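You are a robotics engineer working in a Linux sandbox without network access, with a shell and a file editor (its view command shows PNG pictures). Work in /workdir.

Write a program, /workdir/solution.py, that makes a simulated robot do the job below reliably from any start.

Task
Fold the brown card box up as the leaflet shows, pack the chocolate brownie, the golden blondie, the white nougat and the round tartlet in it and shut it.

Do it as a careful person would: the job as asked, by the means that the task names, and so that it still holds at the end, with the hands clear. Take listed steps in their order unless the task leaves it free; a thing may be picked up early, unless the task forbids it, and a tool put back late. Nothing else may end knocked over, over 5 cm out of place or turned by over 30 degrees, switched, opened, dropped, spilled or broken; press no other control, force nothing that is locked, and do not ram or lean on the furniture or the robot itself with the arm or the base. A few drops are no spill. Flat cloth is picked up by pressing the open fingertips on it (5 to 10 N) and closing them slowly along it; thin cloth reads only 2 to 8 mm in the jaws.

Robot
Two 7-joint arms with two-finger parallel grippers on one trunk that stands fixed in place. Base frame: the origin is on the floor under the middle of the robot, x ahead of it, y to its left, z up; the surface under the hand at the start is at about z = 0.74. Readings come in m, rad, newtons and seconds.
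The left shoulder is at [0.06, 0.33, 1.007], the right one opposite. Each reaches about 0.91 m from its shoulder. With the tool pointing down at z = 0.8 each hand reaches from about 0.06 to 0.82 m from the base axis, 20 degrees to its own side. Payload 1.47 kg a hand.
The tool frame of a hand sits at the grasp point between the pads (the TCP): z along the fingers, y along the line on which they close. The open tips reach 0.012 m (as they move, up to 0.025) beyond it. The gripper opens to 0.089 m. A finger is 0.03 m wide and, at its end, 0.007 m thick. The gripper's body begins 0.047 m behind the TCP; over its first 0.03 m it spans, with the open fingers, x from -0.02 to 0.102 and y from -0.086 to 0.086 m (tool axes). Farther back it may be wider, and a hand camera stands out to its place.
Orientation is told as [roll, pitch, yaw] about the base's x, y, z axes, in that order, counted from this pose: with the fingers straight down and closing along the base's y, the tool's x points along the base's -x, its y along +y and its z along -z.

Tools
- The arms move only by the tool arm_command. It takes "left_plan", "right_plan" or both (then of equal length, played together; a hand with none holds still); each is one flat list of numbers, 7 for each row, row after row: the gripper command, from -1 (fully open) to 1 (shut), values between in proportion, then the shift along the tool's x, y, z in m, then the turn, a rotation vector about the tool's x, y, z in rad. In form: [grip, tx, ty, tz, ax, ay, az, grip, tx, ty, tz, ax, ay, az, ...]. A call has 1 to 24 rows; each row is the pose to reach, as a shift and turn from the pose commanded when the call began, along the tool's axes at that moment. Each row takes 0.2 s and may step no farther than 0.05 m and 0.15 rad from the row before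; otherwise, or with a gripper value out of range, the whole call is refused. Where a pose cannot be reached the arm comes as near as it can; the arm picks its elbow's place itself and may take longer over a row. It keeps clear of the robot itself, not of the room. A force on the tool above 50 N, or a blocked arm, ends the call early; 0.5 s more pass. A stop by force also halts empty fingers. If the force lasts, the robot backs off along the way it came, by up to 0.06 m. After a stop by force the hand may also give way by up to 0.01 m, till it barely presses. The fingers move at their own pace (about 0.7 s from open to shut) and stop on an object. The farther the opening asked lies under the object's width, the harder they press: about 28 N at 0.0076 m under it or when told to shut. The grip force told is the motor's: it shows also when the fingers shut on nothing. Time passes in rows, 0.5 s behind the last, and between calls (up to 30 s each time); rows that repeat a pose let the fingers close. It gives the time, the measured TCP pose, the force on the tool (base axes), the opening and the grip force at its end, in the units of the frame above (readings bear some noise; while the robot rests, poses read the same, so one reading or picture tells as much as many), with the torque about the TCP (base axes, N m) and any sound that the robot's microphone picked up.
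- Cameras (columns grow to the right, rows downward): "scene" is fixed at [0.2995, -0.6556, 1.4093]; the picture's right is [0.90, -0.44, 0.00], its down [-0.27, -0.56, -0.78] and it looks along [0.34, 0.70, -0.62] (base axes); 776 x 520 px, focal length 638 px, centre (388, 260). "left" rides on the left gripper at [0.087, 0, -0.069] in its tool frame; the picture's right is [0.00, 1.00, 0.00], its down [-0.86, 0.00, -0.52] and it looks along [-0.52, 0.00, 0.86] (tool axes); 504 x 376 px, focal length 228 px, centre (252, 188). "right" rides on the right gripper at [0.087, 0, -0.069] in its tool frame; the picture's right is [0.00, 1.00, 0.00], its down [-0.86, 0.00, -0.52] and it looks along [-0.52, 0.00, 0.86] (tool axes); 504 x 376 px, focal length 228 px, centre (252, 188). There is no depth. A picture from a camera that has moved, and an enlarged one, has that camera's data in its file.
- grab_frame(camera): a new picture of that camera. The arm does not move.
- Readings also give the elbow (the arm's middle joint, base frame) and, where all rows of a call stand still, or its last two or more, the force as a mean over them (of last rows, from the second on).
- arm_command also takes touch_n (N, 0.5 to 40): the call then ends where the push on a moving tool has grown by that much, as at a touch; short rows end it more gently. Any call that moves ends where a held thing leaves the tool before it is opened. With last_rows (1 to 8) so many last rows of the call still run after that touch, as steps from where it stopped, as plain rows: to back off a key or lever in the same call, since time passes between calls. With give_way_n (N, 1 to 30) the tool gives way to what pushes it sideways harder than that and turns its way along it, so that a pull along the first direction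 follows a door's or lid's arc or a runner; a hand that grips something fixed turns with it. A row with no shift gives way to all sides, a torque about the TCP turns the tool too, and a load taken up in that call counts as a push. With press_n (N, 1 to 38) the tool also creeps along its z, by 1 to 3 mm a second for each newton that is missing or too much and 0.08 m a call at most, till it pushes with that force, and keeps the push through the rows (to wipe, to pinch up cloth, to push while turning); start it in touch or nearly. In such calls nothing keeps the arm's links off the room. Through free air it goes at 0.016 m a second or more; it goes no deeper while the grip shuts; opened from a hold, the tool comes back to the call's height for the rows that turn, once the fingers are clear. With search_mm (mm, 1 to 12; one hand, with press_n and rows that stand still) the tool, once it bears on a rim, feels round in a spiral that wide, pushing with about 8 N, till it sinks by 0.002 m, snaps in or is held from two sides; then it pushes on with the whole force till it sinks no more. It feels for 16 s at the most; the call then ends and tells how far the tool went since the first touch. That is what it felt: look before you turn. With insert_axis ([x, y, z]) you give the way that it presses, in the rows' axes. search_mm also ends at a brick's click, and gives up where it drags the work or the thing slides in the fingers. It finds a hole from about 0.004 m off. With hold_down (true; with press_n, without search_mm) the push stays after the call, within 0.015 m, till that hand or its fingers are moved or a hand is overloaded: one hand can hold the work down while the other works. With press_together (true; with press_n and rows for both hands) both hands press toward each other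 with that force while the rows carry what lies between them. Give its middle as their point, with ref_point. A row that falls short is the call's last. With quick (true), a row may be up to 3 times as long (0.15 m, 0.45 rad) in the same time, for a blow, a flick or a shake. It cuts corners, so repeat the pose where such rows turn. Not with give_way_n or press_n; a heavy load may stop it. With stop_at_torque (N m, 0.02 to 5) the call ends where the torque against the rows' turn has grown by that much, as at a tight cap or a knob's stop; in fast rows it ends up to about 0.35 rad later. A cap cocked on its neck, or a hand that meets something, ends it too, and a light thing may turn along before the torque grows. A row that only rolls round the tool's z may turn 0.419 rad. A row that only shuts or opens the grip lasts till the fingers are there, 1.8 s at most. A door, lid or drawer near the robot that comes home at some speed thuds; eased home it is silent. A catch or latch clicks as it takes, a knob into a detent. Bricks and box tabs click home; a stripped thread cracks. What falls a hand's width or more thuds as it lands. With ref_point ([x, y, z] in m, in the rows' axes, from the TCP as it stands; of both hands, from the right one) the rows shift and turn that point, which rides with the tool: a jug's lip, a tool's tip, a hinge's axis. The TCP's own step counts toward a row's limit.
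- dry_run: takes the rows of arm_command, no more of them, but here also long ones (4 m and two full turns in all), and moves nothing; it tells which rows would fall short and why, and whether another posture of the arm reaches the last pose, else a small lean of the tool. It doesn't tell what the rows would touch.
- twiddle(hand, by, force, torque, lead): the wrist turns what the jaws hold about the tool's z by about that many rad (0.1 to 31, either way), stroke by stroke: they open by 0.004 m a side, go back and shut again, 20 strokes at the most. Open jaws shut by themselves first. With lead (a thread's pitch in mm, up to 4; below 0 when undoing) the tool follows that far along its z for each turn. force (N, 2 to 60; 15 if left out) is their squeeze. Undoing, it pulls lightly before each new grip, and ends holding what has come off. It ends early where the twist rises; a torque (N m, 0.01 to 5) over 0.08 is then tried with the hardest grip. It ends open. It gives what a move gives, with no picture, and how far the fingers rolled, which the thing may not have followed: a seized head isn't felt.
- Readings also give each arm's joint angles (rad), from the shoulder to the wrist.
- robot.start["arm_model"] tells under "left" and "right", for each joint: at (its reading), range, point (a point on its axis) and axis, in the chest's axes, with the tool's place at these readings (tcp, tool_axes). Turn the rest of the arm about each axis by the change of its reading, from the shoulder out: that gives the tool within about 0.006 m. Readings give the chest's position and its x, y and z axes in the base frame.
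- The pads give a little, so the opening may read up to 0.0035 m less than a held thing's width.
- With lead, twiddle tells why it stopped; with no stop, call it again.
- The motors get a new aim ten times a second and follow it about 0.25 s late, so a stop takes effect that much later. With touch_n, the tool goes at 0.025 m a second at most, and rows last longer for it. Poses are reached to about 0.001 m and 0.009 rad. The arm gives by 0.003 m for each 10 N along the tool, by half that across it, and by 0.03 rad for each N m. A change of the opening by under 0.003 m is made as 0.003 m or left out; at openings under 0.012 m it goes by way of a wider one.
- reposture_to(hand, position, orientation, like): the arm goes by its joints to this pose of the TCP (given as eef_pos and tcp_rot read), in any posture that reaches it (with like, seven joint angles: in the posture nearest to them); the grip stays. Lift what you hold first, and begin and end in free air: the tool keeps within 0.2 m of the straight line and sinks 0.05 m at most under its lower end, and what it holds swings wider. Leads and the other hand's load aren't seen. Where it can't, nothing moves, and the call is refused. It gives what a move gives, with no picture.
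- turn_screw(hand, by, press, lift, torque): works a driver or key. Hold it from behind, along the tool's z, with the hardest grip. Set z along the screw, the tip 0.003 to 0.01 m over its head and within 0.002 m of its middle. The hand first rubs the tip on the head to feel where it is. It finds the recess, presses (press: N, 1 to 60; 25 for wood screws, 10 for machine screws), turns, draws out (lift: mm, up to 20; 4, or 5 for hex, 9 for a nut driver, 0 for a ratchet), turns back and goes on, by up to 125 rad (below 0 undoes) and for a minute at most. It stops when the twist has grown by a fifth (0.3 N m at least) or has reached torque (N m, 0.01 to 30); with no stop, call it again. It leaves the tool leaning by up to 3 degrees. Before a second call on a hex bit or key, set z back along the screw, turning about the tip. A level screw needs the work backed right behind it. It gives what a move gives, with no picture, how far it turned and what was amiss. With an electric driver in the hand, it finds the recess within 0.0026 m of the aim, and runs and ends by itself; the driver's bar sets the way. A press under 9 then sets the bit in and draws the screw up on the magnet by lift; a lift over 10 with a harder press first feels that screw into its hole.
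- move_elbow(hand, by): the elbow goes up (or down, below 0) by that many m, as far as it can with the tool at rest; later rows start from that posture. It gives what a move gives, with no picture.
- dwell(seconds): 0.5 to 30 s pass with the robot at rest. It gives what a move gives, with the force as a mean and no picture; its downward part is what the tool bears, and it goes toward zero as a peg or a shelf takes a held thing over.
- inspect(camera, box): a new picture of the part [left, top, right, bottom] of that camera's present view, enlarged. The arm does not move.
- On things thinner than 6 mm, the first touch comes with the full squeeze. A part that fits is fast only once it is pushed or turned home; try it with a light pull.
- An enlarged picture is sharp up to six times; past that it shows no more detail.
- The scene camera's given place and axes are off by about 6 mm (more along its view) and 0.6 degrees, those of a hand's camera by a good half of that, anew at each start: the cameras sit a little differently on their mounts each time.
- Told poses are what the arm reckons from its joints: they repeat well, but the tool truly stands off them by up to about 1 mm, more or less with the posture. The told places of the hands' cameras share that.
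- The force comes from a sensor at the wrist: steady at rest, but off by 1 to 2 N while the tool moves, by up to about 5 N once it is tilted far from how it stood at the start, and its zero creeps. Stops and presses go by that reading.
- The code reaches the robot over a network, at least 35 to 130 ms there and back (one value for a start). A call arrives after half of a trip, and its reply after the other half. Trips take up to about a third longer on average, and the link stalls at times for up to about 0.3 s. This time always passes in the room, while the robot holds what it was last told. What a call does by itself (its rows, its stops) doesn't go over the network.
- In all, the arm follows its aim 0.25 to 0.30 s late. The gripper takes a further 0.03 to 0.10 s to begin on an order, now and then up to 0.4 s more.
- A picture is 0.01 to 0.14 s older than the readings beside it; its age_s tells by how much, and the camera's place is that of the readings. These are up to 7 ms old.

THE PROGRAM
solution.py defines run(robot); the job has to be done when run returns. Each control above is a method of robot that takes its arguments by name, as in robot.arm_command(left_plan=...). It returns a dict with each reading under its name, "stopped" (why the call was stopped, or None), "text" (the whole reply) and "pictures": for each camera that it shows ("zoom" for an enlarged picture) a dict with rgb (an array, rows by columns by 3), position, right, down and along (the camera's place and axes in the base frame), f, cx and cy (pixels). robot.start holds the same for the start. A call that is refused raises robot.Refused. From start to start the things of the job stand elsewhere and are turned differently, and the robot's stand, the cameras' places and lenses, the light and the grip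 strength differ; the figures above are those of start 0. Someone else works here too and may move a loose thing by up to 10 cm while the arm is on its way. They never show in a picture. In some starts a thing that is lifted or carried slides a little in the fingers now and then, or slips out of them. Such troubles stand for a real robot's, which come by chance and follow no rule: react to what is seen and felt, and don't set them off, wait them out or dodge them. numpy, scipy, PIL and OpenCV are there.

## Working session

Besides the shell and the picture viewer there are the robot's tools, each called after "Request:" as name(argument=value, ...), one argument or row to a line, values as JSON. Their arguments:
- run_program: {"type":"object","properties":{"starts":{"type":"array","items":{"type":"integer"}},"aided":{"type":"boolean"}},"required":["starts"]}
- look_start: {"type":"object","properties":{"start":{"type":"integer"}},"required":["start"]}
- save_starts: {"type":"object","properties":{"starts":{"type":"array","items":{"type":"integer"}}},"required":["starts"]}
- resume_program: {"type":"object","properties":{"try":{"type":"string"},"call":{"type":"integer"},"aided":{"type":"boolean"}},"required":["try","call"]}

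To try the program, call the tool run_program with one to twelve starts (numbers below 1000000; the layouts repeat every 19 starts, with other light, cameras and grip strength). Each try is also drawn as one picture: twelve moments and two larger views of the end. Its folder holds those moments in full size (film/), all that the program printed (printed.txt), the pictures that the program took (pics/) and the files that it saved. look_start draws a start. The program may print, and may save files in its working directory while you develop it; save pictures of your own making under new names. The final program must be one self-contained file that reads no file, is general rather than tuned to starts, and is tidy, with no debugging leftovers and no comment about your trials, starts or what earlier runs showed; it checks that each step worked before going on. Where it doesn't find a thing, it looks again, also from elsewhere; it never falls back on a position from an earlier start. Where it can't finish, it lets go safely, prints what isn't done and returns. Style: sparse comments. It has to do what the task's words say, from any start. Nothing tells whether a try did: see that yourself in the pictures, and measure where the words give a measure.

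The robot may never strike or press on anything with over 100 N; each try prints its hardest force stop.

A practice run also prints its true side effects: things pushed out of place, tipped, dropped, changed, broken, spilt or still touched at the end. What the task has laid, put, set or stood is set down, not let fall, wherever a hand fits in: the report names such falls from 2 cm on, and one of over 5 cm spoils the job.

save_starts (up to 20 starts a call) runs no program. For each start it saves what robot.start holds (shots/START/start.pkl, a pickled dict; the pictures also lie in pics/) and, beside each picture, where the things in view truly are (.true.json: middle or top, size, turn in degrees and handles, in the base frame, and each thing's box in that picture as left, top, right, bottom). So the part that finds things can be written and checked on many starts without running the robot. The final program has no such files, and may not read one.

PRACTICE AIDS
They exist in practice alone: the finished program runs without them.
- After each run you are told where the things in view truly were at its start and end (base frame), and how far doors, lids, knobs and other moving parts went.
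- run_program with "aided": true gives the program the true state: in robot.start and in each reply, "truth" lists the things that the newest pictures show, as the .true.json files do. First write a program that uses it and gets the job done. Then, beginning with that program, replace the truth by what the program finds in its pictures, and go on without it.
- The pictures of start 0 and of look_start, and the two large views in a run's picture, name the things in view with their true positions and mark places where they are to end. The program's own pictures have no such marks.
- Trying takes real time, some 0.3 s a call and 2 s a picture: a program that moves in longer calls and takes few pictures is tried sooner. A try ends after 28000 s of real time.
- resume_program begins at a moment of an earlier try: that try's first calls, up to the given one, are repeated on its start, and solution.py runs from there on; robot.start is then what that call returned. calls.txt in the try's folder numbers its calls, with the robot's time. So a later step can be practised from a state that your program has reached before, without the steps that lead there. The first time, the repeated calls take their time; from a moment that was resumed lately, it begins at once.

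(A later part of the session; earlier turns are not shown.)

Request:
run_program(
  starts=[1,10,16,8],
  aided=true,
)

```text
start 1: the program ran to its end; ended at 613 s after 364 calls; force stops 1, the hardest at 60 N; side effects: tartlet was dropped, not set down; round tartlet was let fall 6 cm into its place; picture: runs/048_start1/film.png
truly, at the start (base frame, m): brown card box middle [0.587, -0.208, 0.741], turned 154.0 degrees; chocolate brownie middle [0.429, 0.156, 0.76], turned -23.0 degrees; brown card box inside top [0.586, -0.209, 0.743], turned 154.0 degrees; golden blondie middle [0.509, 0.116, 0.76], turned -33.0 degrees; white nougat middle [0.47, 0.237, 0.76], turned -30.0 degrees; round tartlet middle [0.55, 0.196, 0.76], turned -27.0 degrees; brown card box right back ear middle [0.446, -0.248, 0.741], turned to 0.0 degrees (shut 90.0, open 0.0); brown card box right side middle [0.489, -0.16, 0.741], turned to 0.0 degrees (shut 90.0, open 0.0); brown card box right lid wing middle [0.412, -0.34, 0.741], turned to 0.0 degrees (shut 90.0, open 0.0); brown card box back wall middle [0.543, -0.297, 0.741], turned to -0.0 degrees (shut 90.0, open 0.0); brown card box right front ear middle [0.534, -0.068, 0.741], turned to -0.0 degrees (shut 90.0, open 0.0); brown card box lid middle [0.502, -0.381, 0.741], turned to 0.0 degrees (shut 90.0, open 0.0); square board middle [0.49, 0.176, 0.745], turned -27.0 degrees; brown card box front wall middle [0.631, -0.119, 0.741], turned to -0.0 degrees (shut 90.0, open 0.0); brown card box wall top middle [0.642, -0.096, 0.741], turned to -0.0 degrees (shut 90.0, open 0.0); brown card box lid flap middle [0.462, -0.462, 0.741], turned to 0.0 degrees (shut 90.0, open 0.0)
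truly, at the end (base frame, m): brown card box middle [0.5, -0.193, 0.741], turned -94.0 degrees; chocolate brownie middle [0.546, -0.23, 0.753], turned -10.0 degrees; brown card box inside top [0.501, -0.193, 0.743], turned -94.0 degrees; golden blondie middle [0.535, -0.161, 0.753], turned -5.0 degrees; white nougat middle [0.47, -0.224, 0.753], turned -4.0 degrees; round tartlet middle [0.48, -0.133, 0.753], turned -10.0 degrees; brown card box right side middle [0.493, -0.28, 0.764], turned to 88.7 degrees (shut 90.0, open 0.0); brown card box right back ear middle [0.57, -0.26, 0.764], turned to 84.2 degrees (shut 90.0, open 0.0); brown card box wall top middle [0.426, -0.187, 0.787], turned to 75.1 degrees (shut 90.0, open 0.0); brown card box inner wall middle [0.43, -0.187, 0.766], turned to 103.7 degrees (shut 90.0, open 0.0); brown card box front wall middle [0.423, -0.187, 0.764], turned to 89.6 degrees (shut 90.0, open 0.0); brown card box right lid wing middle [0.653, -0.297, 0.827], turned to 54.2 degrees (shut 90.0, open 0.0); brown card box back wall middle [0.594, -0.2, 0.756], turned to 38.7 degrees (shut 90.0, open 0.0); brown card box left back ear middle [0.575, -0.137, 0.764], turned to 94.5 degrees (shut 90.0, open 0.0); brown card box lid middle [0.667, -0.206, 0.814], turned to -0.1 degrees (shut 90.0, open 0.0); brown card box left side middle [0.506, -0.106, 0.764], turned to 88.7 degrees (shut 90.0, open 0.0)
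truly, parts that move: brown card box right back ear turns from 90 (shut) to 0 (open) degrees: 0 at the start, -11.9 to 160.9 on the way, 84.2 at the end; brown card box right side turns from 90 (shut) to 0 (open) degrees: 0 at the start, 0 to 140.1 on the way, 88.7 at the end; brown card box right lid wing turns from 90 (shut) to 0 (open) degrees: 0 at the start, 0 to 94.6 on the way, 54.2 at the end; brown card box back wall turns from 90 (shut) to 0 (open) degrees: -0 at the start, -2.1 to 46.8 on the way, 38.7 at the end; brown card box right front ear turns from 90 (shut) to 0 (open) degrees: -0 at the start, -12 to 147.5 on the way, 89.6 at the end; brown card box lid turns from 90 (shut) to 0 (open) degrees: 0 at the start, -1.9 to 4.3 on the way, -0.1 at the end; brown card box front wall turns from 90 (shut) to 0 (open) degrees: -0 at the start, -0.1 to 92.1 on the way, 89.6 at the end; brown card box wall top turns from 90 (shut) to 0 (open) degrees: -0 at the start, -0 to 80.4 on the way, 75.1 at the end
t=613 bw=39 fw=90 iw=104 lbe=94 lfe=90 llw=54 ls=89 lf=70 rbe=84 rfe=90 rlw=54 rs=89 wt=75 [33, 49, 13] [-35, 33, 13] [33, -27, 13] [-58, -24, 13]

start 10: the program ran to its end; ended at 646 s after 358 calls; force stops 0; side effects: none; picture: runs/048_start10/film.png
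truly, at the start (base frame, m): brown card box middle [0.623, -0.272, 0.741], turned -155.0 degrees; chocolate brownie middle [0.675, 0.223, 0.76], turned 173.0 degrees; brown card box inside top [0.624, -0.273, 0.743], turned -155.0 degrees; golden blondie middle [0.587, 0.24, 0.76], turned 163.0 degrees; white nougat middle [0.659, 0.135, 0.76], turned 166.0 degrees; round tartlet middle [0.57, 0.151, 0.76], turned 169.0 degrees; square board middle [0.623, 0.187, 0.745], turned 169.0 degrees; brown card box right front ear middle [0.482, -0.225, 0.741], turned to -0.0 degrees (shut 90.0, open 0.0); brown card box inner wall middle [0.56, -0.135, 0.741], turned to 0.0 degrees (shut 90.0, open 0.0); brown card box wall top middle [0.571, -0.158, 0.741], turned to -0.0 degrees (shut 90.0, open 0.0); brown card box front wall middle [0.582, -0.181, 0.741], turned to -0.0 degrees (shut 90.0, open 0.0); brown card box right side middle [0.524, -0.317, 0.741], turned to 0.0 degrees (shut 90.0, open 0.0); brown card box left front ear middle [0.68, -0.134, 0.741], turned to -0.0 degrees (shut 90.0, open 0.0); brown card box right back ear middle [0.566, -0.407, 0.741], turned to 0.0 degrees (shut 90.0, open 0.0); brown card box left side middle [0.722, -0.226, 0.741], turned to 0.0 degrees (shut 90.0, open 0.0); brown card box back wall middle [0.665, -0.362, 0.741], turned to -0.0 degrees (shut 90.0, open 0.0)
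truly, at the end (base frame, m): brown card box middle [0.524, -0.186, 0.741], turned -91.0 degrees; brown card box right lid wing middle [0.523, -0.269, 0.778], turned to 87.1 degrees (shut 90.0, open 0.0); brown card box right side middle [0.522, -0.273, 0.764], turned to 88.7 degrees (shut 90.0, open 0.0); brown card box lid flap middle [0.446, -0.185, 0.789], turned to 53.7 degrees (shut 90.0, open 0.0); brown card box wall top middle [0.45, -0.185, 0.787], turned to 74.4 degrees (shut 90.0, open 0.0); brown card box lid middle [0.529, -0.187, 0.794], turned to 83.2 degrees (shut 90.0, open 0.0); brown card box inner wall middle [0.454, -0.185, 0.766], turned to 104.3 degrees (shut 90.0, open 0.0); brown card box front wall middle [0.447, -0.185, 0.764], turned to 89.6 degrees (shut 90.0, open 0.0); brown card box back wall middle [0.6, -0.188, 0.764], turned to 90.6 degrees (shut 90.0, open 0.0); brown card box left lid wing middle [0.526, -0.104, 0.778], turned to 87.1 degrees (shut 90.0, open 0.0); brown card box left side middle [0.525, -0.099, 0.764], turned to 88.7 degrees (shut 90.0, open 0.0); square board middle [0.623, 0.187, 0.745], turned 169.0 degrees
truly, parts that move: brown card box right front ear turns from 90 (shut) to 0 (open) degrees: -0 at the start, -8.8 to 148.3 on the way, 89.6 at the end; brown card box inner wall turns from 90 (shut) to 0 (open) degrees: 0 at the start, 0 to 123.4 on the way, 104.3 at the end; brown card box wall top turns from 90 (shut) to 0 (open) degrees: -0 at the start, -0 to 80 on the way, 74.4 at the end; brown card box front wall turns from 90 (shut) to 0 (open) degrees: -0 at the start, -0.1 to 92.7 on the way, 89.6 at the end; brown card box right side turns from 90 (shut) to 0 (open) degrees: 0 at the start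, 0 to 138.7 on the way, 88.7 at the end; brown card box left front ear turns from 90 (shut) to 0 (open) degrees: -0 at the start, -9.5 to 148.2 on the way, 89.6 at the end; brown card box right back ear turns from 90 (shut) to 0 (open) degrees: 0 at the start, -8.8 to 160.5 on the way, 94.4 at the end; brown card box left side turns from 90 (shut) to 0 (open) degrees: 0 at the start, 0 to 139 on the way, 88.7 at the end
t=646 bw=91 fw=90 iw=104 lbe=95 lfe=90 llw=87 ls=89 lid=83 lf=54 rbe=94 rfe=90 rlw=87 rs=89 wt=74 [35, 34, 13] [-33, 36, 13] [34, -24, 13] [-34, -27, 13]

start 16: the program ran to its end; ended at 647 s after 358 calls; force stops 0; side effects: none; picture: runs/048_start16/film.png
truly, at the start (base frame, m): brown card box middle [0.436, -0.208, 0.741], turned -167.0 degrees; chocolate brownie middle [0.523, 0.054, 0.76], turned 86.0 degrees; brown card box inside top [0.437, -0.21, 0.743], turned -167.0 degrees; golden blondie middle [0.536, 0.143, 0.76], turned 76.0 degrees; white nougat middle [0.434, 0.067, 0.76], turned 79.0 degrees; round tartlet middle [0.447, 0.156, 0.76], turned 82.0 degrees; brown card box left side middle [0.543, -0.183, 0.741], turned to 0.0 degrees (shut 90.0, open 0.0); square board middle [0.485, 0.105, 0.745], turned 82.0 degrees; brown card box back wall middle [0.459, -0.305, 0.741], turned to -0.0 degrees (shut 90.0, open 0.0); brown card box front wall middle [0.413, -0.112, 0.741], turned to -0.0 degrees (shut 90.0, open 0.0); brown card box left back ear middle [0.565, -0.279, 0.741], turned to 0.0 degrees (shut 90.0, open 0.0); brown card box left front ear middle [0.519, -0.084, 0.741], turned to -0.0 degrees (shut 90.0, open 0.0); brown card box wall top middle [0.407, -0.087, 0.741], turned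 to -0.0 degrees (shut 90.0, open 0.0); brown card box right side middle [0.33, -0.234, 0.741], turned to 0.0 degrees (shut 90.0, open 0.0); brown card box inner wall middle [0.401, -0.062, 0.741], turned to 0.0 degrees (shut 90.0, open 0.0); brown card box right back ear middle [0.353, -0.33, 0.741], turned to 0.0 degrees (shut 90.0, open 0.0)
truly, at the end (base frame, m): brown card box middle [0.476, -0.188, 0.741], turned -90.0 degrees; brown card box right lid wing middle [0.477, -0.27, 0.777], turned to 87.1 degrees (shut 90.0, open 0.0); brown card box right side middle [0.476, -0.275, 0.764], turned to 88.7 degrees (shut 90.0, open 0.0); brown card box wall top middle [0.403, -0.187, 0.787], turned to 74.3 degrees (shut 90.0, open 0.0); brown card box lid flap middle [0.41, -0.187, 0.783], turned to 93.1 degrees (shut 90.0, open 0.0); brown card box lid middle [0.482, -0.188, 0.794], turned to 85.0 degrees (shut 90.0, open 0.0); brown card box inner wall middle [0.407, -0.187, 0.766], turned to 104.4 degrees (shut 90.0, open 0.0); brown card box front wall middle [0.4, -0.187, 0.764], turned to 89.6 degrees (shut 90.0, open 0.0); brown card box back wall middle [0.553, -0.188, 0.764], turned to 89.1 degrees (shut 90.0, open 0.0); brown card box left lid wing middle [0.478, -0.105, 0.777], turned to 87.1 degrees (shut 90.0, open 0.0); brown card box left side middle [0.477, -0.101, 0.764], turned to 88.7 degrees (shut 90.0, open 0.0); square board middle [0.485, 0.105, 0.745], turned 82.0 degrees
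truly, parts that move: brown card box left side turns from 90 (shut) to 0 (open) degrees: 0 at the start, 0 to 139.3 on the way, 88.7 at the end; brown card box back wall turns from 90 (shut) to 0 (open) degrees: -0 at the start, -1 to 90.7 on the way, 89.1 at the end; brown card box front wall turns from 90 (shut) to 0 (open) degrees: -0 at the start, -0.1 to 92.4 on the way, 89.6 at the end; brown card box left back ear turns from 90 (shut) to 0 (open) degrees: 0 at the start, -10.1 to 160.3 on the way, 94.4 at the end; brown card box left front ear turns from 90 (shut) to 0 (open) degrees: -0 at the start, -10.2 to 149.3 on the way, 89.6 at the end; brown card box wall top turns from 90 (shut) to 0 (open) degrees: -0 at the start, -0 to 79.7 on the way, 74.3 at the end; brown card box right side turns from 90 (shut) to 0 (open) degrees: 0 at the start, 0 to 139.7 on the way, 88.7 at the end; brown card box inner wall turns from 90 (shut) to 0 (open) degrees: 0 at the start, 0 to 123.3 on the way, 104.4 at the end
t=647 bw=89 fw=90 iw=104 lbe=94 lfe=90 llw=87 ls=89 lid=85 lf=93 rbe=95 rfe=90 rlw=87 rs=89 wt=74 [33, 36, 13] [-35, 40, 13] [34, -22, 13] [-34, -27, 13]

start 8: the program ran to its end; ended at 541 s after 294 calls; force stops 1, the hardest at 84 N; side effects: pressed on window handle2 with the arm or base; picture: runs/048_start8/film.png
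truly, at the start (base frame, m): brown card box middle [0.484, -0.279, 0.741], turned -8.0 degrees; chocolate brownie middle [0.554, 0.122, 0.76], turned 57.0 degrees; brown card box inside top [0.484, -0.277, 0.743], turned -8.0 degrees; golden blondie middle [0.609, 0.193, 0.76], turned 47.0 degrees; white nougat middle [0.483, 0.176, 0.76], turned 50.0 degrees; round tartlet middle [0.537, 0.248, 0.76], turned 53.0 degrees; brown card box left back ear middle [0.389, -0.166, 0.741], turned to 0.0 degrees (shut 90.0, open 0.0); brown card box left side middle [0.376, -0.264, 0.741], turned to 0.0 degrees (shut 90.0, open 0.0); brown card box back wall middle [0.497, -0.18, 0.741], turned to -0.0 degrees (shut 90.0, open 0.0); brown card box left lid wing middle [0.412, -0.071, 0.741], turned to 0.0 degrees (shut 90.0, open 0.0); brown card box lid middle [0.51, -0.087, 0.741], turned to 0.0 degrees (shut 90.0, open 0.0); brown card box left front ear middle [0.362, -0.365, 0.741], turned to -0.0 degrees (shut 90.0, open 0.0); square board middle [0.546, 0.185, 0.745], turned 53.0 degrees; brown card box front wall middle [0.471, -0.377, 0.741], turned to -0.0 degrees (shut 90.0, open 0.0); brown card box right back ear middle [0.605, -0.195, 0.741], turned to 0.0 degrees (shut 90.0, open 0.0); brown card box right side middle [0.592, -0.293, 0.741], turned to 0.0 degrees (shut 90.0, open 0.0)
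truly, at the end (base frame, m): brown card box middle [0.498, -0.187, 0.741], turned -95.0 degrees; chocolate brownie middle [0.527, -0.225, 0.753], turned 85.0 degrees; brown card box inside top [0.499, -0.187, 0.743], turned -95.0 degrees; golden blondie middle [0.616, 0.192, 0.76], turned 44.0 degrees; white nougat middle [0.483, 0.176, 0.76], turned 50.0 degrees; round tartlet middle [0.537, 0.248, 0.76], turned 53.0 degrees; square board middle [0.546, 0.185, 0.745], turned 53.0 degrees; brown card box right side middle [0.49, -0.273, 0.764], turned to 88.7 degrees (shut 90.0, open 0.0); brown card box right back ear middle [0.563, -0.254, 0.764], turned to 94.8 degrees (shut 90.0, open 0.0); brown card box right lid wing middle [0.648, -0.292, 0.829], turned to 54.5 degrees (shut 90.0, open 0.0); brown card box wall top middle [0.424, -0.18, 0.787], turned to 74.8 degrees (shut 90.0, open 0.0); brown card box inner wall middle [0.428, -0.181, 0.766], turned to 103.9 degrees (shut 90.0, open 0.0); brown card box front wall middle [0.421, -0.18, 0.764], turned to 89.6 degrees (shut 90.0, open 0.0); brown card box back wall middle [0.591, -0.195, 0.756], turned to 40.1 degrees (shut 90.0, open 0.0); brown card box lid middle [0.663, -0.201, 0.817], turned to 0.1 degrees (shut 90.0, open 0.0); brown card box left back ear middle [0.573, -0.131, 0.764], turned to 95.8 degrees (shut 90.0, open 0.0)
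truly, parts that move: brown card box left back ear turns from 90 (shut) to 0 (open) degrees: 0 at the start, -11.2 to 162.3 on the way, 95.8 at the end; brown card box left side turns from 90 (shut) to 0 (open) degrees: 0 at the start, 0 to 139.8 on the way, 88.7 at the end; brown card box back wall turns from 90 (shut) to 0 (open) degrees: -0 at the start, -2.1 to 46.9 on the way, 40.1 at the end; brown card box left lid wing turns from 90 (shut) to 0 (open) degrees: 0 at the start, 0 to 94.1 on the way, 54.1 at the end; brown card box lid turns from 90 (shut) to 0 (open) degrees: 0 at the start, -2 to 4.7 on the way, 0.1 at the end; brown card box left front ear turns from 90 (shut) to 0 (open) degrees: -0 at the start, -11.2 to 148.9 on the way, 89.6 at the end; brown card box front wall turns from 90 (shut) to 0 (open) degrees: -0 at the start, -0.1 to 92.3 on the way, 89.6 at the end; brown card box right back ear turns from 90 (shut) to 0 (open) degrees: 0 at the start, -11.7 to 161.5 on the way, 94.8 at the end
Not done: packing the golden blondie (it does not work) and what follows it.
t=540 bw=40 fw=90 iw=104 lbe=96 lfe=90 llw=54 ls=89 lf=70 rbe=95 rfe=90 rlw=54 rs=89 wt=75 [36, 33, 13] [-388, 85, 20] [-360, -46, 20] [-437, 2, 20]
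```

```bash
cd /workdir; for d in runs/048*; do echo $d; grep "^==\|!!" $d/trace.txt | cut -c1-230; done
```

```text
runs/048_start1
== 0 laying the blank out call 0 t=0  [0.587, -0.208, 0.741] 154.0
== 1 raising the right wall call 50 t=75  [0.521, -0.137, 0.742] -104.0
== 2 raising the left wall call 76 t=115 rs=82 [0.521, -0.138, 0.742] -104.0
== 3 folding the left ears in call 104 t=157 ls=81 rs=82 [0.52, -0.137, 0.742] -104.0
== 4 folding the right ears in call 128 t=207 lbe=95 lfe=86 ls=82 rs=82 [0.52, -0.137, 0.742] -104.0
== 5 locking the front wall call 152 t=260 lbe=95 lfe=86 ls=81 rbe=95 rfe=86 rs=82 [0.52, -0.137, 0.742] -104.0
181 let_go:650<roll_front:790 box[0.525,-0.138,0.741]-104/0 |r[0,0,0] w0.0 g22.6 !! stopped in row 7 (left hand): the held thing left the tool; the commanded pose is now the 
197 roll_front:801<front_wall:1066  |l[1,6,7] w9.6 g17.8 |r[6,-8,30] w0.0 g22.2 !! heard: click, click
== 6 bending the lid up call 200 t=327 fw=90 iw=100 lbe=95 lfe=90 ls=89 rbe=95 rfe=90 rs=89 wt=79 [0.521, -0.137, 0.742] -104.0
== 7 making room call 244 t=447 bw=39 fw=90 iw=104 lbe=95 lfe=90 llw=54 ls=89 lf=70 rbe=95 rfe=90 rlw=54 rs=89 wt=75 [0.497, -0.187, 0.741] -95.0
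== 8 packing the chocolate brownie call 246 t=447 bw=39 fw=90 iw=104 lbe=95 lfe=90 llw=54 ls=89 lf=70 rbe=95 rfe=90 rlw=54 rs=89 wt=75 [0.497, -0.187, 0.741] -95.0
== 9 packing the golden blondie call 264 t=471 bw=39 fw=90 iw=104 lbe=94 lfe=90 llw=54 ls=89 lf=70 rbe=84 rfe=90 rlw=54 rs=89 wt=75 [0.5, -0.193, 0.741] -94.0
== 10 packing the white nougat call 282 t=495 bw=39 fw=90 iw=104 lbe=94 lfe=90 llw=54 ls=89 lf=70 rbe=84 rfe=90 rlw=54 rs=89 wt=75 [0.5, -0.193, 0.741] -94.0
== 11 packing the round tartlet call 300 t=520 bw=39 fw=90 iw=104 lbe=94 lfe=90 llw=54 ls=89 lf=70 rbe=84 rfe=90 rlw=54 rs=89 wt=75 [0.5, -0.193, 0.741] -94.0
310 pack_bake:974 tartlet[0.481,-0.126,0.818]-17/1 |l[-1,0,-1] w43.7 g2.8 LIMl[3.1,-1.4,-1.6,1.7,-1.6,1.5,1.5] !! left hand out of reach, approached as far as the arm can: row 10 (row 10: joint 1 at its end (1 is at the shoulder);
313 pack_bake:980  |l[-1,0,-1] w43.7 g3.1 LIMl[3.1,-1.4,-1.6,1.7,-1.6,1.5,1.5] !! left hand out of reach, approached as far as the arm can: row 1 (row 1: joint 1 at its end (1 is at the shoulder); short by 0.011 m and 0.035 rad)
314 pack_bake:982  |l[-1,0,-1] w43.7 g4.0 LIMl[3.1,-1.4,-1.6,1.7,-1.6,1.5,1.5] !! left hand out of reach, approached as far as the arm can: row 1 (row 1: joint 1 at its end (1 is at the shoulder); short by 0.004 m and 0.0 rad)
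315 pack_bake:983 tartlet[0.48,-0.133,0.753]-10/0 LIMl[3.1,-1.4,-1.6,1.7,-1.6,1.5,1.5] !! left hand out of reach, approached as far as the arm can: row 1 (row 1: joint 1 at its end (1 is at the shoulder); short by 0.035 m and 0.05
316 pack_bake:984  LIMl[3.1,-1.4,-1.6,1.7,-1.6,1.5,1.5] !! left hand out of reach, approached as far as the arm can: row 1 (row 1: joint 1 at its end (1 is at the shoulder); short by 0.012 m and 0.035 rad)
== 12 guiding the wings in call 318 t=541 bw=39 fw=90 iw=104 lbe=94 lfe=90 llw=54 ls=89 lf=70 rbe=84 rfe=90 rlw=54 rs=89 wt=75 [0.5, -0.193, 0.741] -94.0
319 approach:502<raise_lid:1005  LIMl[3.1,-1.4,-1.5,1.7,-1.7,1.6,1.5] !! left hand out of reach, approached as far as the arm can: row 1 (row 1: joint 1 at its end (1 is at the shoulder); short by 0.032 m and 0.105 rad)
322 raise_lid:1006<wings_in:1015  LIMl[3.1,-1.4,-1.5,1.7,-1.7,1.6,1.5] !! left hand out of reach, approached as far as the arm can: row 1 (row 1: joint 1 at its end (1 is at the shoulder); short by 0.017 m and 0.052 rad)
327 wings_in:1017  LIMl[3.1,-1.4,-1.5,1.7,-1.7,1.6,1.5] !! left hand out of reach, approached as far as the arm can: row 1 (row 1: joint 1 at its end (1 is at the shoulder); short by 0.032 m and 0.105 rad)
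331 both:1023<wings_in:1027  |r[-2,-1,5] w48.5 g0.1 !! stopped in row 18 (right hand): the force on the tool passed its limit at 60 N (the readin
== 13 tucking the lid in call 334 t=575 bw=39 fw=90 iw=104 lbe=94 lfe=90 llw=54 ls=89 lf=70 rbe=84 rfe=90 rlw=54 rs=89 wt=75 [0.5, -0.193, 0.741] -94.0
335 approach:502<tuck_in:1048  |l[-2,-1,-1] w31.1 g0.1 LIMl[3.1,-1.1,-1.5,1.9,-1.6,1.4,0.6] !! left hand out of reach, approached as far as the arm can: row 15 (row 15: joint 1 at its end (1 is at the shoulder); short by 0.006 m a
338 tuck_in:1049  |l[-2,0,-1] w25.9 g0.0 LIMl[3.1,-1.0,-1.6,1.9,-1.6,1.4,0.6] !! left hand out of reach, approached as far as the arm can: row 1 (row 1: joint 1 at its end (1 is at the shoulder); short by 0.016 m and 0.087 rad)
339 tuck_in:1050  |l[-2,0,-1] w25.9 g0.2 LIMl[3.1,-1.0,-1.6,1.9,-1.6,1.4,0.6] !! left hand out of reach, approached as far as the arm can: row 1 (row 1: joint 1 at its end (1 is at the shoulder); short by 0.007 m and 0.035 rad)
340 tuck_in:1051  |l[-2,0,-1] w26.3 g0.2 LIMl[3.1,-1.1,-1.5,1.9,-1.7,1.4,0.6] !! left hand out of reach, approached as far as the arm can: row 1 (row 1: joint 1 at its end (1 is at the shoulder); short by 0.003 m and 0.017 rad)
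341 tuck_in:1051  |l[-2,0,-1] w25.9 g0.0 LIMl[3.1,-1.1,-1.5,1.9,-1.7,1.4,0.6] !! left hand out of reach, approached as far as the arm can: row 1 (row 1: joint 1 at its end (1 is at the shoulder); short by 0.003 m and 0.017 rad)
342 tuck_in:1051  |l[-2,0,-1] w25.9 g0.0 LIMl[3.1,-1.1,-1.5,1.9,-1.7,1.4,0.6] !! left hand out of reach, approached as far as the arm can: row 1 (row 1: joint 1 at its end (1 is at the shoulder); short by 0.003 m and 0.017 rad)
343 tuck_in:1051  |l[-2,0,-1] w26.3 g0.0 LIMl[3.1,-1.1,-1.6,1.9,-1.7,1.4,0.6] !! left hand out of reach, approached as far as the arm can: row 1 (row 1: joint 1 at its end (1 is at the shoulder); short by 0.003 m and 0.017 rad)
344 tuck_in:1051  |l[-2,0,-1] w26.3 g0.1 LIMl[3.1,-1.1,-1.5,1.9,-1.7,1.4,0.6] !! left hand out of reach, approached as far as the arm can: row 2 (row 2: joint 1 at its end (1 is at the shoulder); short by 0.005 m and 0.017 rad)
345 tuck_in:1051  |l[-2,0,-1] w26.3 g0.1 LIMl[3.1,-1.1,-1.5,1.9,-1.7,1.4,0.6] !! left hand out of reach, approached as far as the arm can: row 1 (row 1: joint 1 at its end (1 is at the shoulder); short by 0.003 m and 0.017 rad)
346 tuck_in:1051  |l[-2,0,-1] w25.9 g0.1 LIMl[3.1,-1.1,-1.5,1.9,-1.7,1.5,0.6] !! left hand out of reach, approached as far as the arm can: row 1 (row 1: joint 1 at its end (1 is at the shoulder); short by 0.003 m and 0.017 rad)
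347 tuck_in:1051  |l[-2,0,-1] w25.9 g0.1 LIMl[3.1,-1.1,-1.5,1.9,-1.7,1.5,0.6] !! left hand out of reach, approached as far as the arm can: row 1 (row 1: joint 1 at its end (1 is at the shoulder); short by 0.003 m and 0.017 rad)
348 tuck_in:1051  |l[-2,0,-1] w25.9 g0.1 LIMl[3.1,-1.1,-1.5,1.9,-1.7,1.4,0.6] !! left hand out of reach, approached as far as the arm can: row 1 (row 1: joint 1 at its end (1 is at the shoulder); short by 0.003 m and 0.017 rad)
349 tuck_in:1051  |l[-2,0,-1] w26.3 g0.1 LIMl[3.1,-1.1,-1.5,1.9,-1.7,1.5,0.6] !! left hand out of reach, approached as far as the arm can: row 1 (row 1: joint 1 at its end (1 is at the shoulder); short by 0.003 m and 0.017 rad)
350 tuck_in:1052  LIMl[3.1,-1.1,-1.6,1.9,-1.7,1.4,0.6] !! left hand out of reach, approached as far as the arm can: row 1 (row 1: joint 1 at its end (1 is at the shoulder); short by 0.007 m and 0.035 rad)
351 tuck_in:1055  |l[-2,0,-1] w29.2 g0.2 LIMl[3.1,-1.1,-1.5,1.9,-1.7,1.5,0.6] !! left hand out of reach, approached as far as the arm can: row 1 (row 1: joint 1 at its end (1 is at the shoulder); short by 0.006 m and 0.105 rad)
352 tuck_in:1057  |l[-2,0,-1] w50.3 g0.0 LIMl[3.1,-1.1,-1.6,1.9,-1.7,1.4,0.6] !! left hand out of reach, approached as far as the arm can: row 1 (row 1: joint 1 at its end (1 is at the shoulder); short by 0.005 m and 0.052 rad)
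360 tuck_in:1060  |l[-2,0,-1] w50.3 g0.1 LIMl[3.1,-1.2,-1.6,2.0,-1.8,1.5,0.6] !! left hand out of reach, approached as far as the arm can: row 1 (row 1: joint 1 at its end (1 is at the shoulder); short by 0.008 m and 0.14 rad)
== 14 taking the hands away call 360 t=606 bw=39 fw=90 iw=104 lbe=94 lfe=90 llw=54 ls=89 lf=70 rbe=84 rfe=90 rlw=54 rs=89 wt=75 [0.5, -0.193, 0.741] -94.0
== 99 end call 364 t=613 bw=39 fw=90 iw=104 lbe=94 lfe=90 llw=54 ls=89 lf=70 rbe=84 rfe=90 rlw=54 rs=89 wt=75 [0.5, -0.193, 0.741] -94.0
runs/048_start10
== 0 laying the blank out call 0 t=0  [0.623, -0.272, 0.741] -155.0
== 1 raising the right wall call 48 t=71  [0.573, -0.133, 0.742] -97.0
== 2 raising the left wall call 72 t=111 rs=81 [0.572, -0.133, 0.742] -97.0
== 3 folding the left ears in call 96 t=153 ls=81 rs=81 [0.572, -0.132, 0.742] -97.0
== 4 folding the right ears in call 120 t=207 lbe=95 lfe=86 ls=82 rs=81 [0.573, -0.132, 0.742] -97.0
== 5 locking the front wall call 144 t=262 lbe=95 lfe=86 ls=82 rbe=95 rfe=86 rs=81 [0.573, -0.132, 0.742] -97.0
201 roll_front:801<front_wall:1066 iw=101 wt=80 |l[2,7,9] w9.6 g20.5 |r[2,-7,28] w0.0 g22.5 !! heard: click, click
== 6 bending the lid up call 204 t=344 fw=90 iw=101 lbe=95 lfe=90 ls=89 rbe=94 rfe=90 rs=89 wt=78 [0.638, -0.131, 0.742] -95.0
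== 7 making room call 248 t=468 bw=39 fw=90 iw=104 lbe=95 lfe=90 llw=54 ls=89 lf=70 rbe=94 rfe=90 rlw=54 rs=89 wt=74 [0.532, -0.187, 0.741] -95.0
== 8 packing the chocolate brownie call 250 t=468 bw=39 fw=90 iw=104 lbe=95 lfe=90 llw=54 ls=89 lf=70 rbe=94 rfe=90 rlw=54 rs=89 wt=74 [0.532, -0.187, 0.741] -95.0
== 9 packing the golden blondie call 267 t=493 bw=39 fw=90 iw=104 lbe=95 lfe=90 llw=54 ls=89 lf=70 rbe=94 rfe=90 rlw=54 rs=89 wt=74 [0.532, -0.187, 0.741] -95.0
== 10 packing the white nougat call 284 t=517 bw=39 fw=90 iw=104 lbe=95 lfe=90 llw=54 ls=89 lf=70 rbe=94 rfe=90 rlw=54 rs=89 wt=74 [0.532, -0.187, 0.741] -95.0
== 11 packing the round tartlet call 301 t=542 bw=39 fw=90 iw=104 lbe=95 lfe=90 llw=54 ls=89 lf=70 rbe=94 rfe=90 rlw=54 rs=89 wt=74 [0.532, -0.187, 0.741] -95.0
== 12 guiding the wings in call 318 t=565 bw=39 fw=90 iw=104 lbe=95 lfe=90 llw=54 ls=89 lf=70 rbe=94 rfe=90 rlw=54 rs=89 wt=74 [0.532, -0.187, 0.741] -95.0
== 13 tucking the lid in call 334 t=604 bw=91 fw=90 iw=104 lbe=95 lfe=90 llw=87 ls=89 lid=67 lf=70 rbe=94 rfe=90 rlw=87 rs=89 wt=74 [0.509, -0.187, 0.741] -95.0
345 tuck_in:1055  !! left hand out of reach, approached as far as the arm can: row 8 (row 8: the arm would meet the other arm; short by 0.002 m and 0.07 rad)
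346 tuck_in:1057  !! left hand out of reach, approached as far as the arm can: row 1 (row 1: the arm would meet the other arm; short by 0.005 m and 0.052 rad)
== 14 taking the hands away call 354 t=639 bw=91 fw=90 iw=104 lbe=95 lfe=90 llw=87 ls=89 lid=83 lf=53 rbe=94 rfe=90 rlw=87 rs=89 wt=74 [0.524, -0.186, 0.741] -91.0
== 99 end call 358 t=646 bw=91 fw=90 iw=104 lbe=95 lfe=90 llw=87 ls=89 lid=83 lf=54 rbe=94 rfe=90 rlw=87 rs=89 wt=74 [0.524, -0.186, 0.741] -91.0
runs/048_start16
== 0 laying the blank out call 0 t=0  [0.436, -0.208, 0.741] -167.0
== 1 raising the right wall call 50 t=74  [0.484, -0.206, 0.742] -107.0
== 2 raising the left wall call 75 t=115 rs=82 [0.483, -0.207, 0.742] -107.0
== 3 folding the left ears in call 101 t=159 ls=81 rs=82 [0.482, -0.206, 0.742] -107.0
== 4 folding the right ears in call 126 t=212 lbe=95 lfe=87 ls=82 rs=82 [0.483, -0.206, 0.742] -107.0
== 5 locking the front wall call 152 t=269 lbe=95 lfe=87 ls=82 rbe=95 rfe=86 rs=82 [0.483, -0.206, 0.742] -107.0
196 roll_front:801<front_wall:1066 iw=101 wt=79 |l[2,6,7] w9.5 g17.9 |r[4,-12,34] w0.0 g18.9 !! heard: click, click
== 6 bending the lid up call 199 t=340 fw=90 iw=101 lbe=95 lfe=90 ls=89 rbe=95 rfe=90 rs=89 wt=78 [0.484, -0.205, 0.742] -106.0
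== 7 making room call 243 t=465 bw=40 fw=90 iw=104 lbe=94 lfe=90 llw=54 ls=89 lf=70 rbe=95 rfe=90 rlw=54 rs=89 wt=74 [0.483, -0.187, 0.741] -95.0
== 8 packing the chocolate brownie call 245 t=465 bw=40 fw=90 iw=104 lbe=94 lfe=90 llw=54 ls=89 lf=70 rbe=95 rfe=90 rlw=54 rs=89 wt=74 [0.483, -0.187, 0.741] -95.0
== 9 packing the golden blondie call 263 t=490 bw=40 fw=90 iw=104 lbe=94 lfe=90 llw=54 ls=89 lf=70 rbe=95 rfe=90 rlw=54 rs=89 wt=74 [0.483, -0.187, 0.741] -95.0
== 10 packing the white nougat call 281 t=515 bw=40 fw=90 iw=104 lbe=94 lfe=90 llw=54 ls=89 lf=70 rbe=95 rfe=90 rlw=54 rs=89 wt=74 [0.483, -0.187, 0.741] -95.0
== 11 packing the round tartlet call 299 t=540 bw=40 fw=90 iw=104 lbe=94 lfe=90 llw=54 ls=89 lf=70 rbe=95 rfe=90 rlw=54 rs=89 wt=74 [0.483, -0.187, 0.741] -95.0
== 12 guiding the wings in call 317 t=564 bw=40 fw=90 iw=104 lbe=94 lfe=90 llw=54 ls=89 lf=70 rbe=95 rfe=90 rlw=54 rs=89 wt=74 [0.483, -0.187, 0.741] -95.0
330 both:1023<wings_in:1027 box[0.473,-0.186,0.741]-96/0 brownie[0.503,-0.223,0.753]85/0 blondie[0.513,-0.156,0.753]85/0 llw=88 lid=38 rlw=88 tartlet[0.45,-0.149,0.753]104/0 nougat[0.444,-0.218,0.753]85/0 |l[-3,-1,1] w48.7 g1.0 |r
== 13 tucking the lid in call 334 t=605 bw=91 fw=90 iw=104 lbe=94 lfe=90 llw=87 ls=89 lid=68 lf=70 rbe=95 rfe=90 rlw=87 rs=89 wt=74 [0.462, -0.186, 0.741] -95.0
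345 tuck_in:1055  !! left hand out of reach, approached as far as the arm can: row 8 (row 8: the arm would meet the other arm; short by 0.002 m and 0.07 rad)
346 tuck_in:1057  !! left hand out of reach, approached as far as the arm can: row 2 (row 2: the arm would meet the other arm; short by 0.008 m and 0.087 rad)
== 14 taking the hands away call 354 t=641 bw=89 fw=90 iw=104 lbe=94 lfe=90 llw=87 ls=89 lid=85 lf=93 rbe=95 rfe=90 rlw=87 rs=89 wt=74 [0.476, -0.188, 0.741] -90.0
== 99 end call 358 t=647 bw=89 fw=90 iw=104 lbe=94 lfe=90 llw=87 ls=89 lid=85 lf=93 rbe=95 rfe=90 rlw=87 rs=89 wt=74 [0.476, -0.188, 0.741] -90.0
runs/048_start8
== 0 laying the blank out call 0 t=0  [0.484, -0.279, 0.741] -8.0
== 1 raising the right wall call 49 t=72  [0.513, -0.136, 0.742] -96.0
== 2 raising the left wall call 73 t=113 rs=82 [0.512, -0.136, 0.742] -96.0
== 3 folding the left ears in call 98 t=154 ls=82 rs=82 [0.512, -0.135, 0.742] -96.0
== 4 folding the right ears in call 123 t=208 lbe=96 lfe=86 ls=82 rs=82 [0.512, -0.136, 0.742] -96.0
== 5 locking the front wall call 148 t=264 lbe=96 lfe=86 ls=82 rbe=95 rfe=87 rs=82 [0.511, -0.135, 0.742] -96.0
177 roll_front:793<front_wall:1066 fw=90 iw=77 lfe=92 rfe=92 |l[0,0,2] w41.1 g0.7 |r[0,0,0] w0.0 g18.7 !! stopped in row 2 (left hand): the held thing left the tool; the commanded pose is now the 
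193 roll_front:801<front_wall:1066 iw=101 wt=80 |l[1,5,6] w9.6 g19.8 |r[3,-10,34] w0.0 g17.2 !! heard: click, click
== 6 bending the lid up call 196 t=336 fw=90 iw=101 lbe=96 lfe=90 ls=89 rbe=95 rfe=90 rs=89 wt=78 [0.51, -0.135, 0.742] -96.0
237 watch:892<bend_flaps:921  |l[0,0,4] w9.6 g23.1 LIMr[-1.1,2.1,2.3,2.1,1.7,-1.7,-3.1] !! right hand out of reach, approached as far as the arm can: row 18 (row 18: joint 2, 6, 7 at its end (1 is at the shoulder); short by 0.009 
238 watch:892<bend_flaps:921  |l[0,0,4] w9.6 g23.5 LIMr[-1.1,2.1,2.3,2.1,1.7,-1.7,-3.1] !! right hand out of reach, approached as far as the arm can: row 1 (row 1: joint 2, 6, 7 at its end (1 is at the shoulder); short by 0.01 m a
== 7 making room call 240 t=464 bw=40 fw=90 iw=104 lbe=96 lfe=90 llw=54 ls=89 lf=70 rbe=95 rfe=90 rlw=54 rs=89 wt=75 [0.498, -0.187, 0.741] -95.0
== 8 packing the chocolate brownie call 242 t=464 bw=40 fw=90 iw=104 lbe=96 lfe=90 llw=54 ls=89 lf=70 rbe=95 rfe=90 rlw=54 rs=89 wt=75 [0.498, -0.187, 0.741] -95.0
== 9 packing the golden blondie call 260 t=490 bw=40 fw=90 iw=104 lbe=96 lfe=90 llw=54 ls=89 lf=70 rbe=95 rfe=90 rlw=54 rs=89 wt=75 [0.498, -0.187, 0.741] -95.0
261 overview:475<find_bake:528  LIMr[-1.1,2.1,2.3,2.1,1.7,-1.6,-3.1] !! stopped in row 14 (left hand): the arm was blocked (forearm on something outside); the com
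263 hover_over:951<pack_bake:966  LIMr[-1.1,2.1,2.3,2.1,1.7,-1.6,-3.1] !! stopped in row 2 (left hand): the arm was blocked (forearm on something outside); the comm
265 pack_bake:967  LIMr[-1.1,2.1,2.3,2.1,1.7,-1.6,-3.1] !! stopped in row 3 (left hand): the arm was blocked (forearm on something outside); the comm
266 pack_bake:969  LIMr[-1.1,2.1,2.3,2.1,1.7,-1.6,-3.1] !! stopped in row 2 (left hand): the arm was blocked (forearm on something outside); the comm
267 pack_bake:969  LIMr[-1.1,2.1,2.3,2.1,1.7,-1.6,-3.1] !! stopped in row 1 (left hand): the arm was blocked (forearm on something outside); the comm
268 pack_bake:969  LIMr[-1.1,2.1,2.3,2.1,1.7,-1.6,-3.1] !! stopped in row 2 (left hand): the arm was blocked (forearm on something outside); the comm
269 pack_bake:969  LIMr[-1.1,2.1,2.3,2.1,1.7,-1.6,-3.1] !! stopped in row 2 (left hand): the arm was blocked (forearm on something outside); the comm
270 pack_bake:969  LIMr[-1.1,2.1,2.3,2.1,1.7,-1.6,-3.1] !! stopped in row 2 (left hand): the arm was blocked (forearm on something outside); the comm
271 pack_bake:972  LIMr[-1.1,2.1,2.3,2.1,1.7,-1.6,-3.1] !! stopped in row 2 (left hand): the arm was blocked (forearm on something outside); the comm
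272 pack_bake:977  LIMr[-1.1,2.1,2.3,2.1,1.7,-1.6,-3.1] !! stopped in row 1 (left hand): the arm was blocked (forearm on something outside); the comm
273 overview:475<find_bake:528  LIMr[-1.1,2.1,2.3,2.1,1.7,-1.6,-3.1] !! stopped in row 2 (left hand): the arm was blocked (forearm on something outside); the comm
275 hover_over:951<pack_bake:966  LIMr[-1.1,2.1,2.3,2.1,1.7,-1.6,-3.1] !! stopped in row 2 (left hand): the arm was blocked (forearm on something outside); the comm
277 pack_bake:967  LIMr[-1.1,2.1,2.3,2.1,1.7,-1.6,-3.1] !! stopped in row 2 (left hand): the arm was blocked (forearm on something outside); the comm
278 pack_bake:969  LIMr[-1.1,2.1,2.3,2.1,1.7,-1.6,-3.1] !! stopped in row 2 (left hand): the arm was blocked (forearm on something outside); the comm
279 pack_bake:969  LIMr[-1.1,2.1,2.3,2.1,1.7,-1.6,-3.1] !! stopped in row 2 (left hand): the arm was blocked (forearm on something outside); the comm
280 pack_bake:969  LIMr[-1.1,2.1,2.3,2.1,1.7,-1.6,-3.1] !! stopped in row 2 (left hand): the arm was blocked (forearm on something outside); the comm
281 pack_bake:969  LIMr[-1.1,2.1,2.3,2.1,1.7,-1.6,-3.1] !! stopped in row 2 (left hand): the arm was blocked (forearm on something outside); the comm
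282 pack_bake:969  LIMr[-1.1,2.1,2.3,2.1,1.7,-1.6,-3.1] !! stopped in row 2 (left hand): the arm was blocked (forearm on something outside); the comm
283 pack_bake:972  LIMr[-1.1,2.1,2.3,2.1,1.7,-1.6,-3.1] !! stopped in row 2 (left hand): the arm was blocked (forearm on something outside); the comm
284 pack_bake:977  LIMr[-1.1,2.1,2.3,2.1,1.7,-1.6,-3.1] !! stopped in row 1 (left hand): the arm was blocked (forearm on something outside); the comm
285 overview:475<find_bake:528  LIMr[-1.1,2.1,2.3,2.1,1.7,-1.6,-3.1] !! stopped in row 2 (left hand): the arm was blocked (forearm on something outside); the comm
287 hover_over:951<pack_bake:966  LIMr[-1.1,2.1,2.3,2.1,1.7,-1.6,-3.1] !! stopped in row 2 (left hand): the arm was blocked (forearm on something outside); the comm
289 pack_bake:967  LIMr[-1.1,2.1,2.3,2.1,1.7,-1.6,-3.1] !! stopped in row 2 (left hand): the arm was blocked (forearm on something outside); the comm
290 pack_bake:969 blondie[0.613,0.195,0.76]46/0 |l[-1,0,2] w43.5 g0.6 LIMr[-1.1,2.1,2.3,2.1,1.7,-1.6,-3.1] !! stopped in row 10 (left hand): the force on the tool passed its limit at 84 N (the reading
292 pack_bake:972 blondie[0.616,0.192,0.759]44/1 LIMr[-1.1,2.1,2.3,2.1,1.7,-1.6,-3.1] !! stopped in row 4 (left hand): the held thing left the tool; the commanded pose is now the 
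== 99 end call 294 t=540 bw=40 fw=90 iw=104 lbe=96 lfe=90 llw=54 ls=89 lf=70 rbe=95 rfe=90 rlw=54 rs=89 wt=75 [0.498, -0.187, 0.741] -95.0
```

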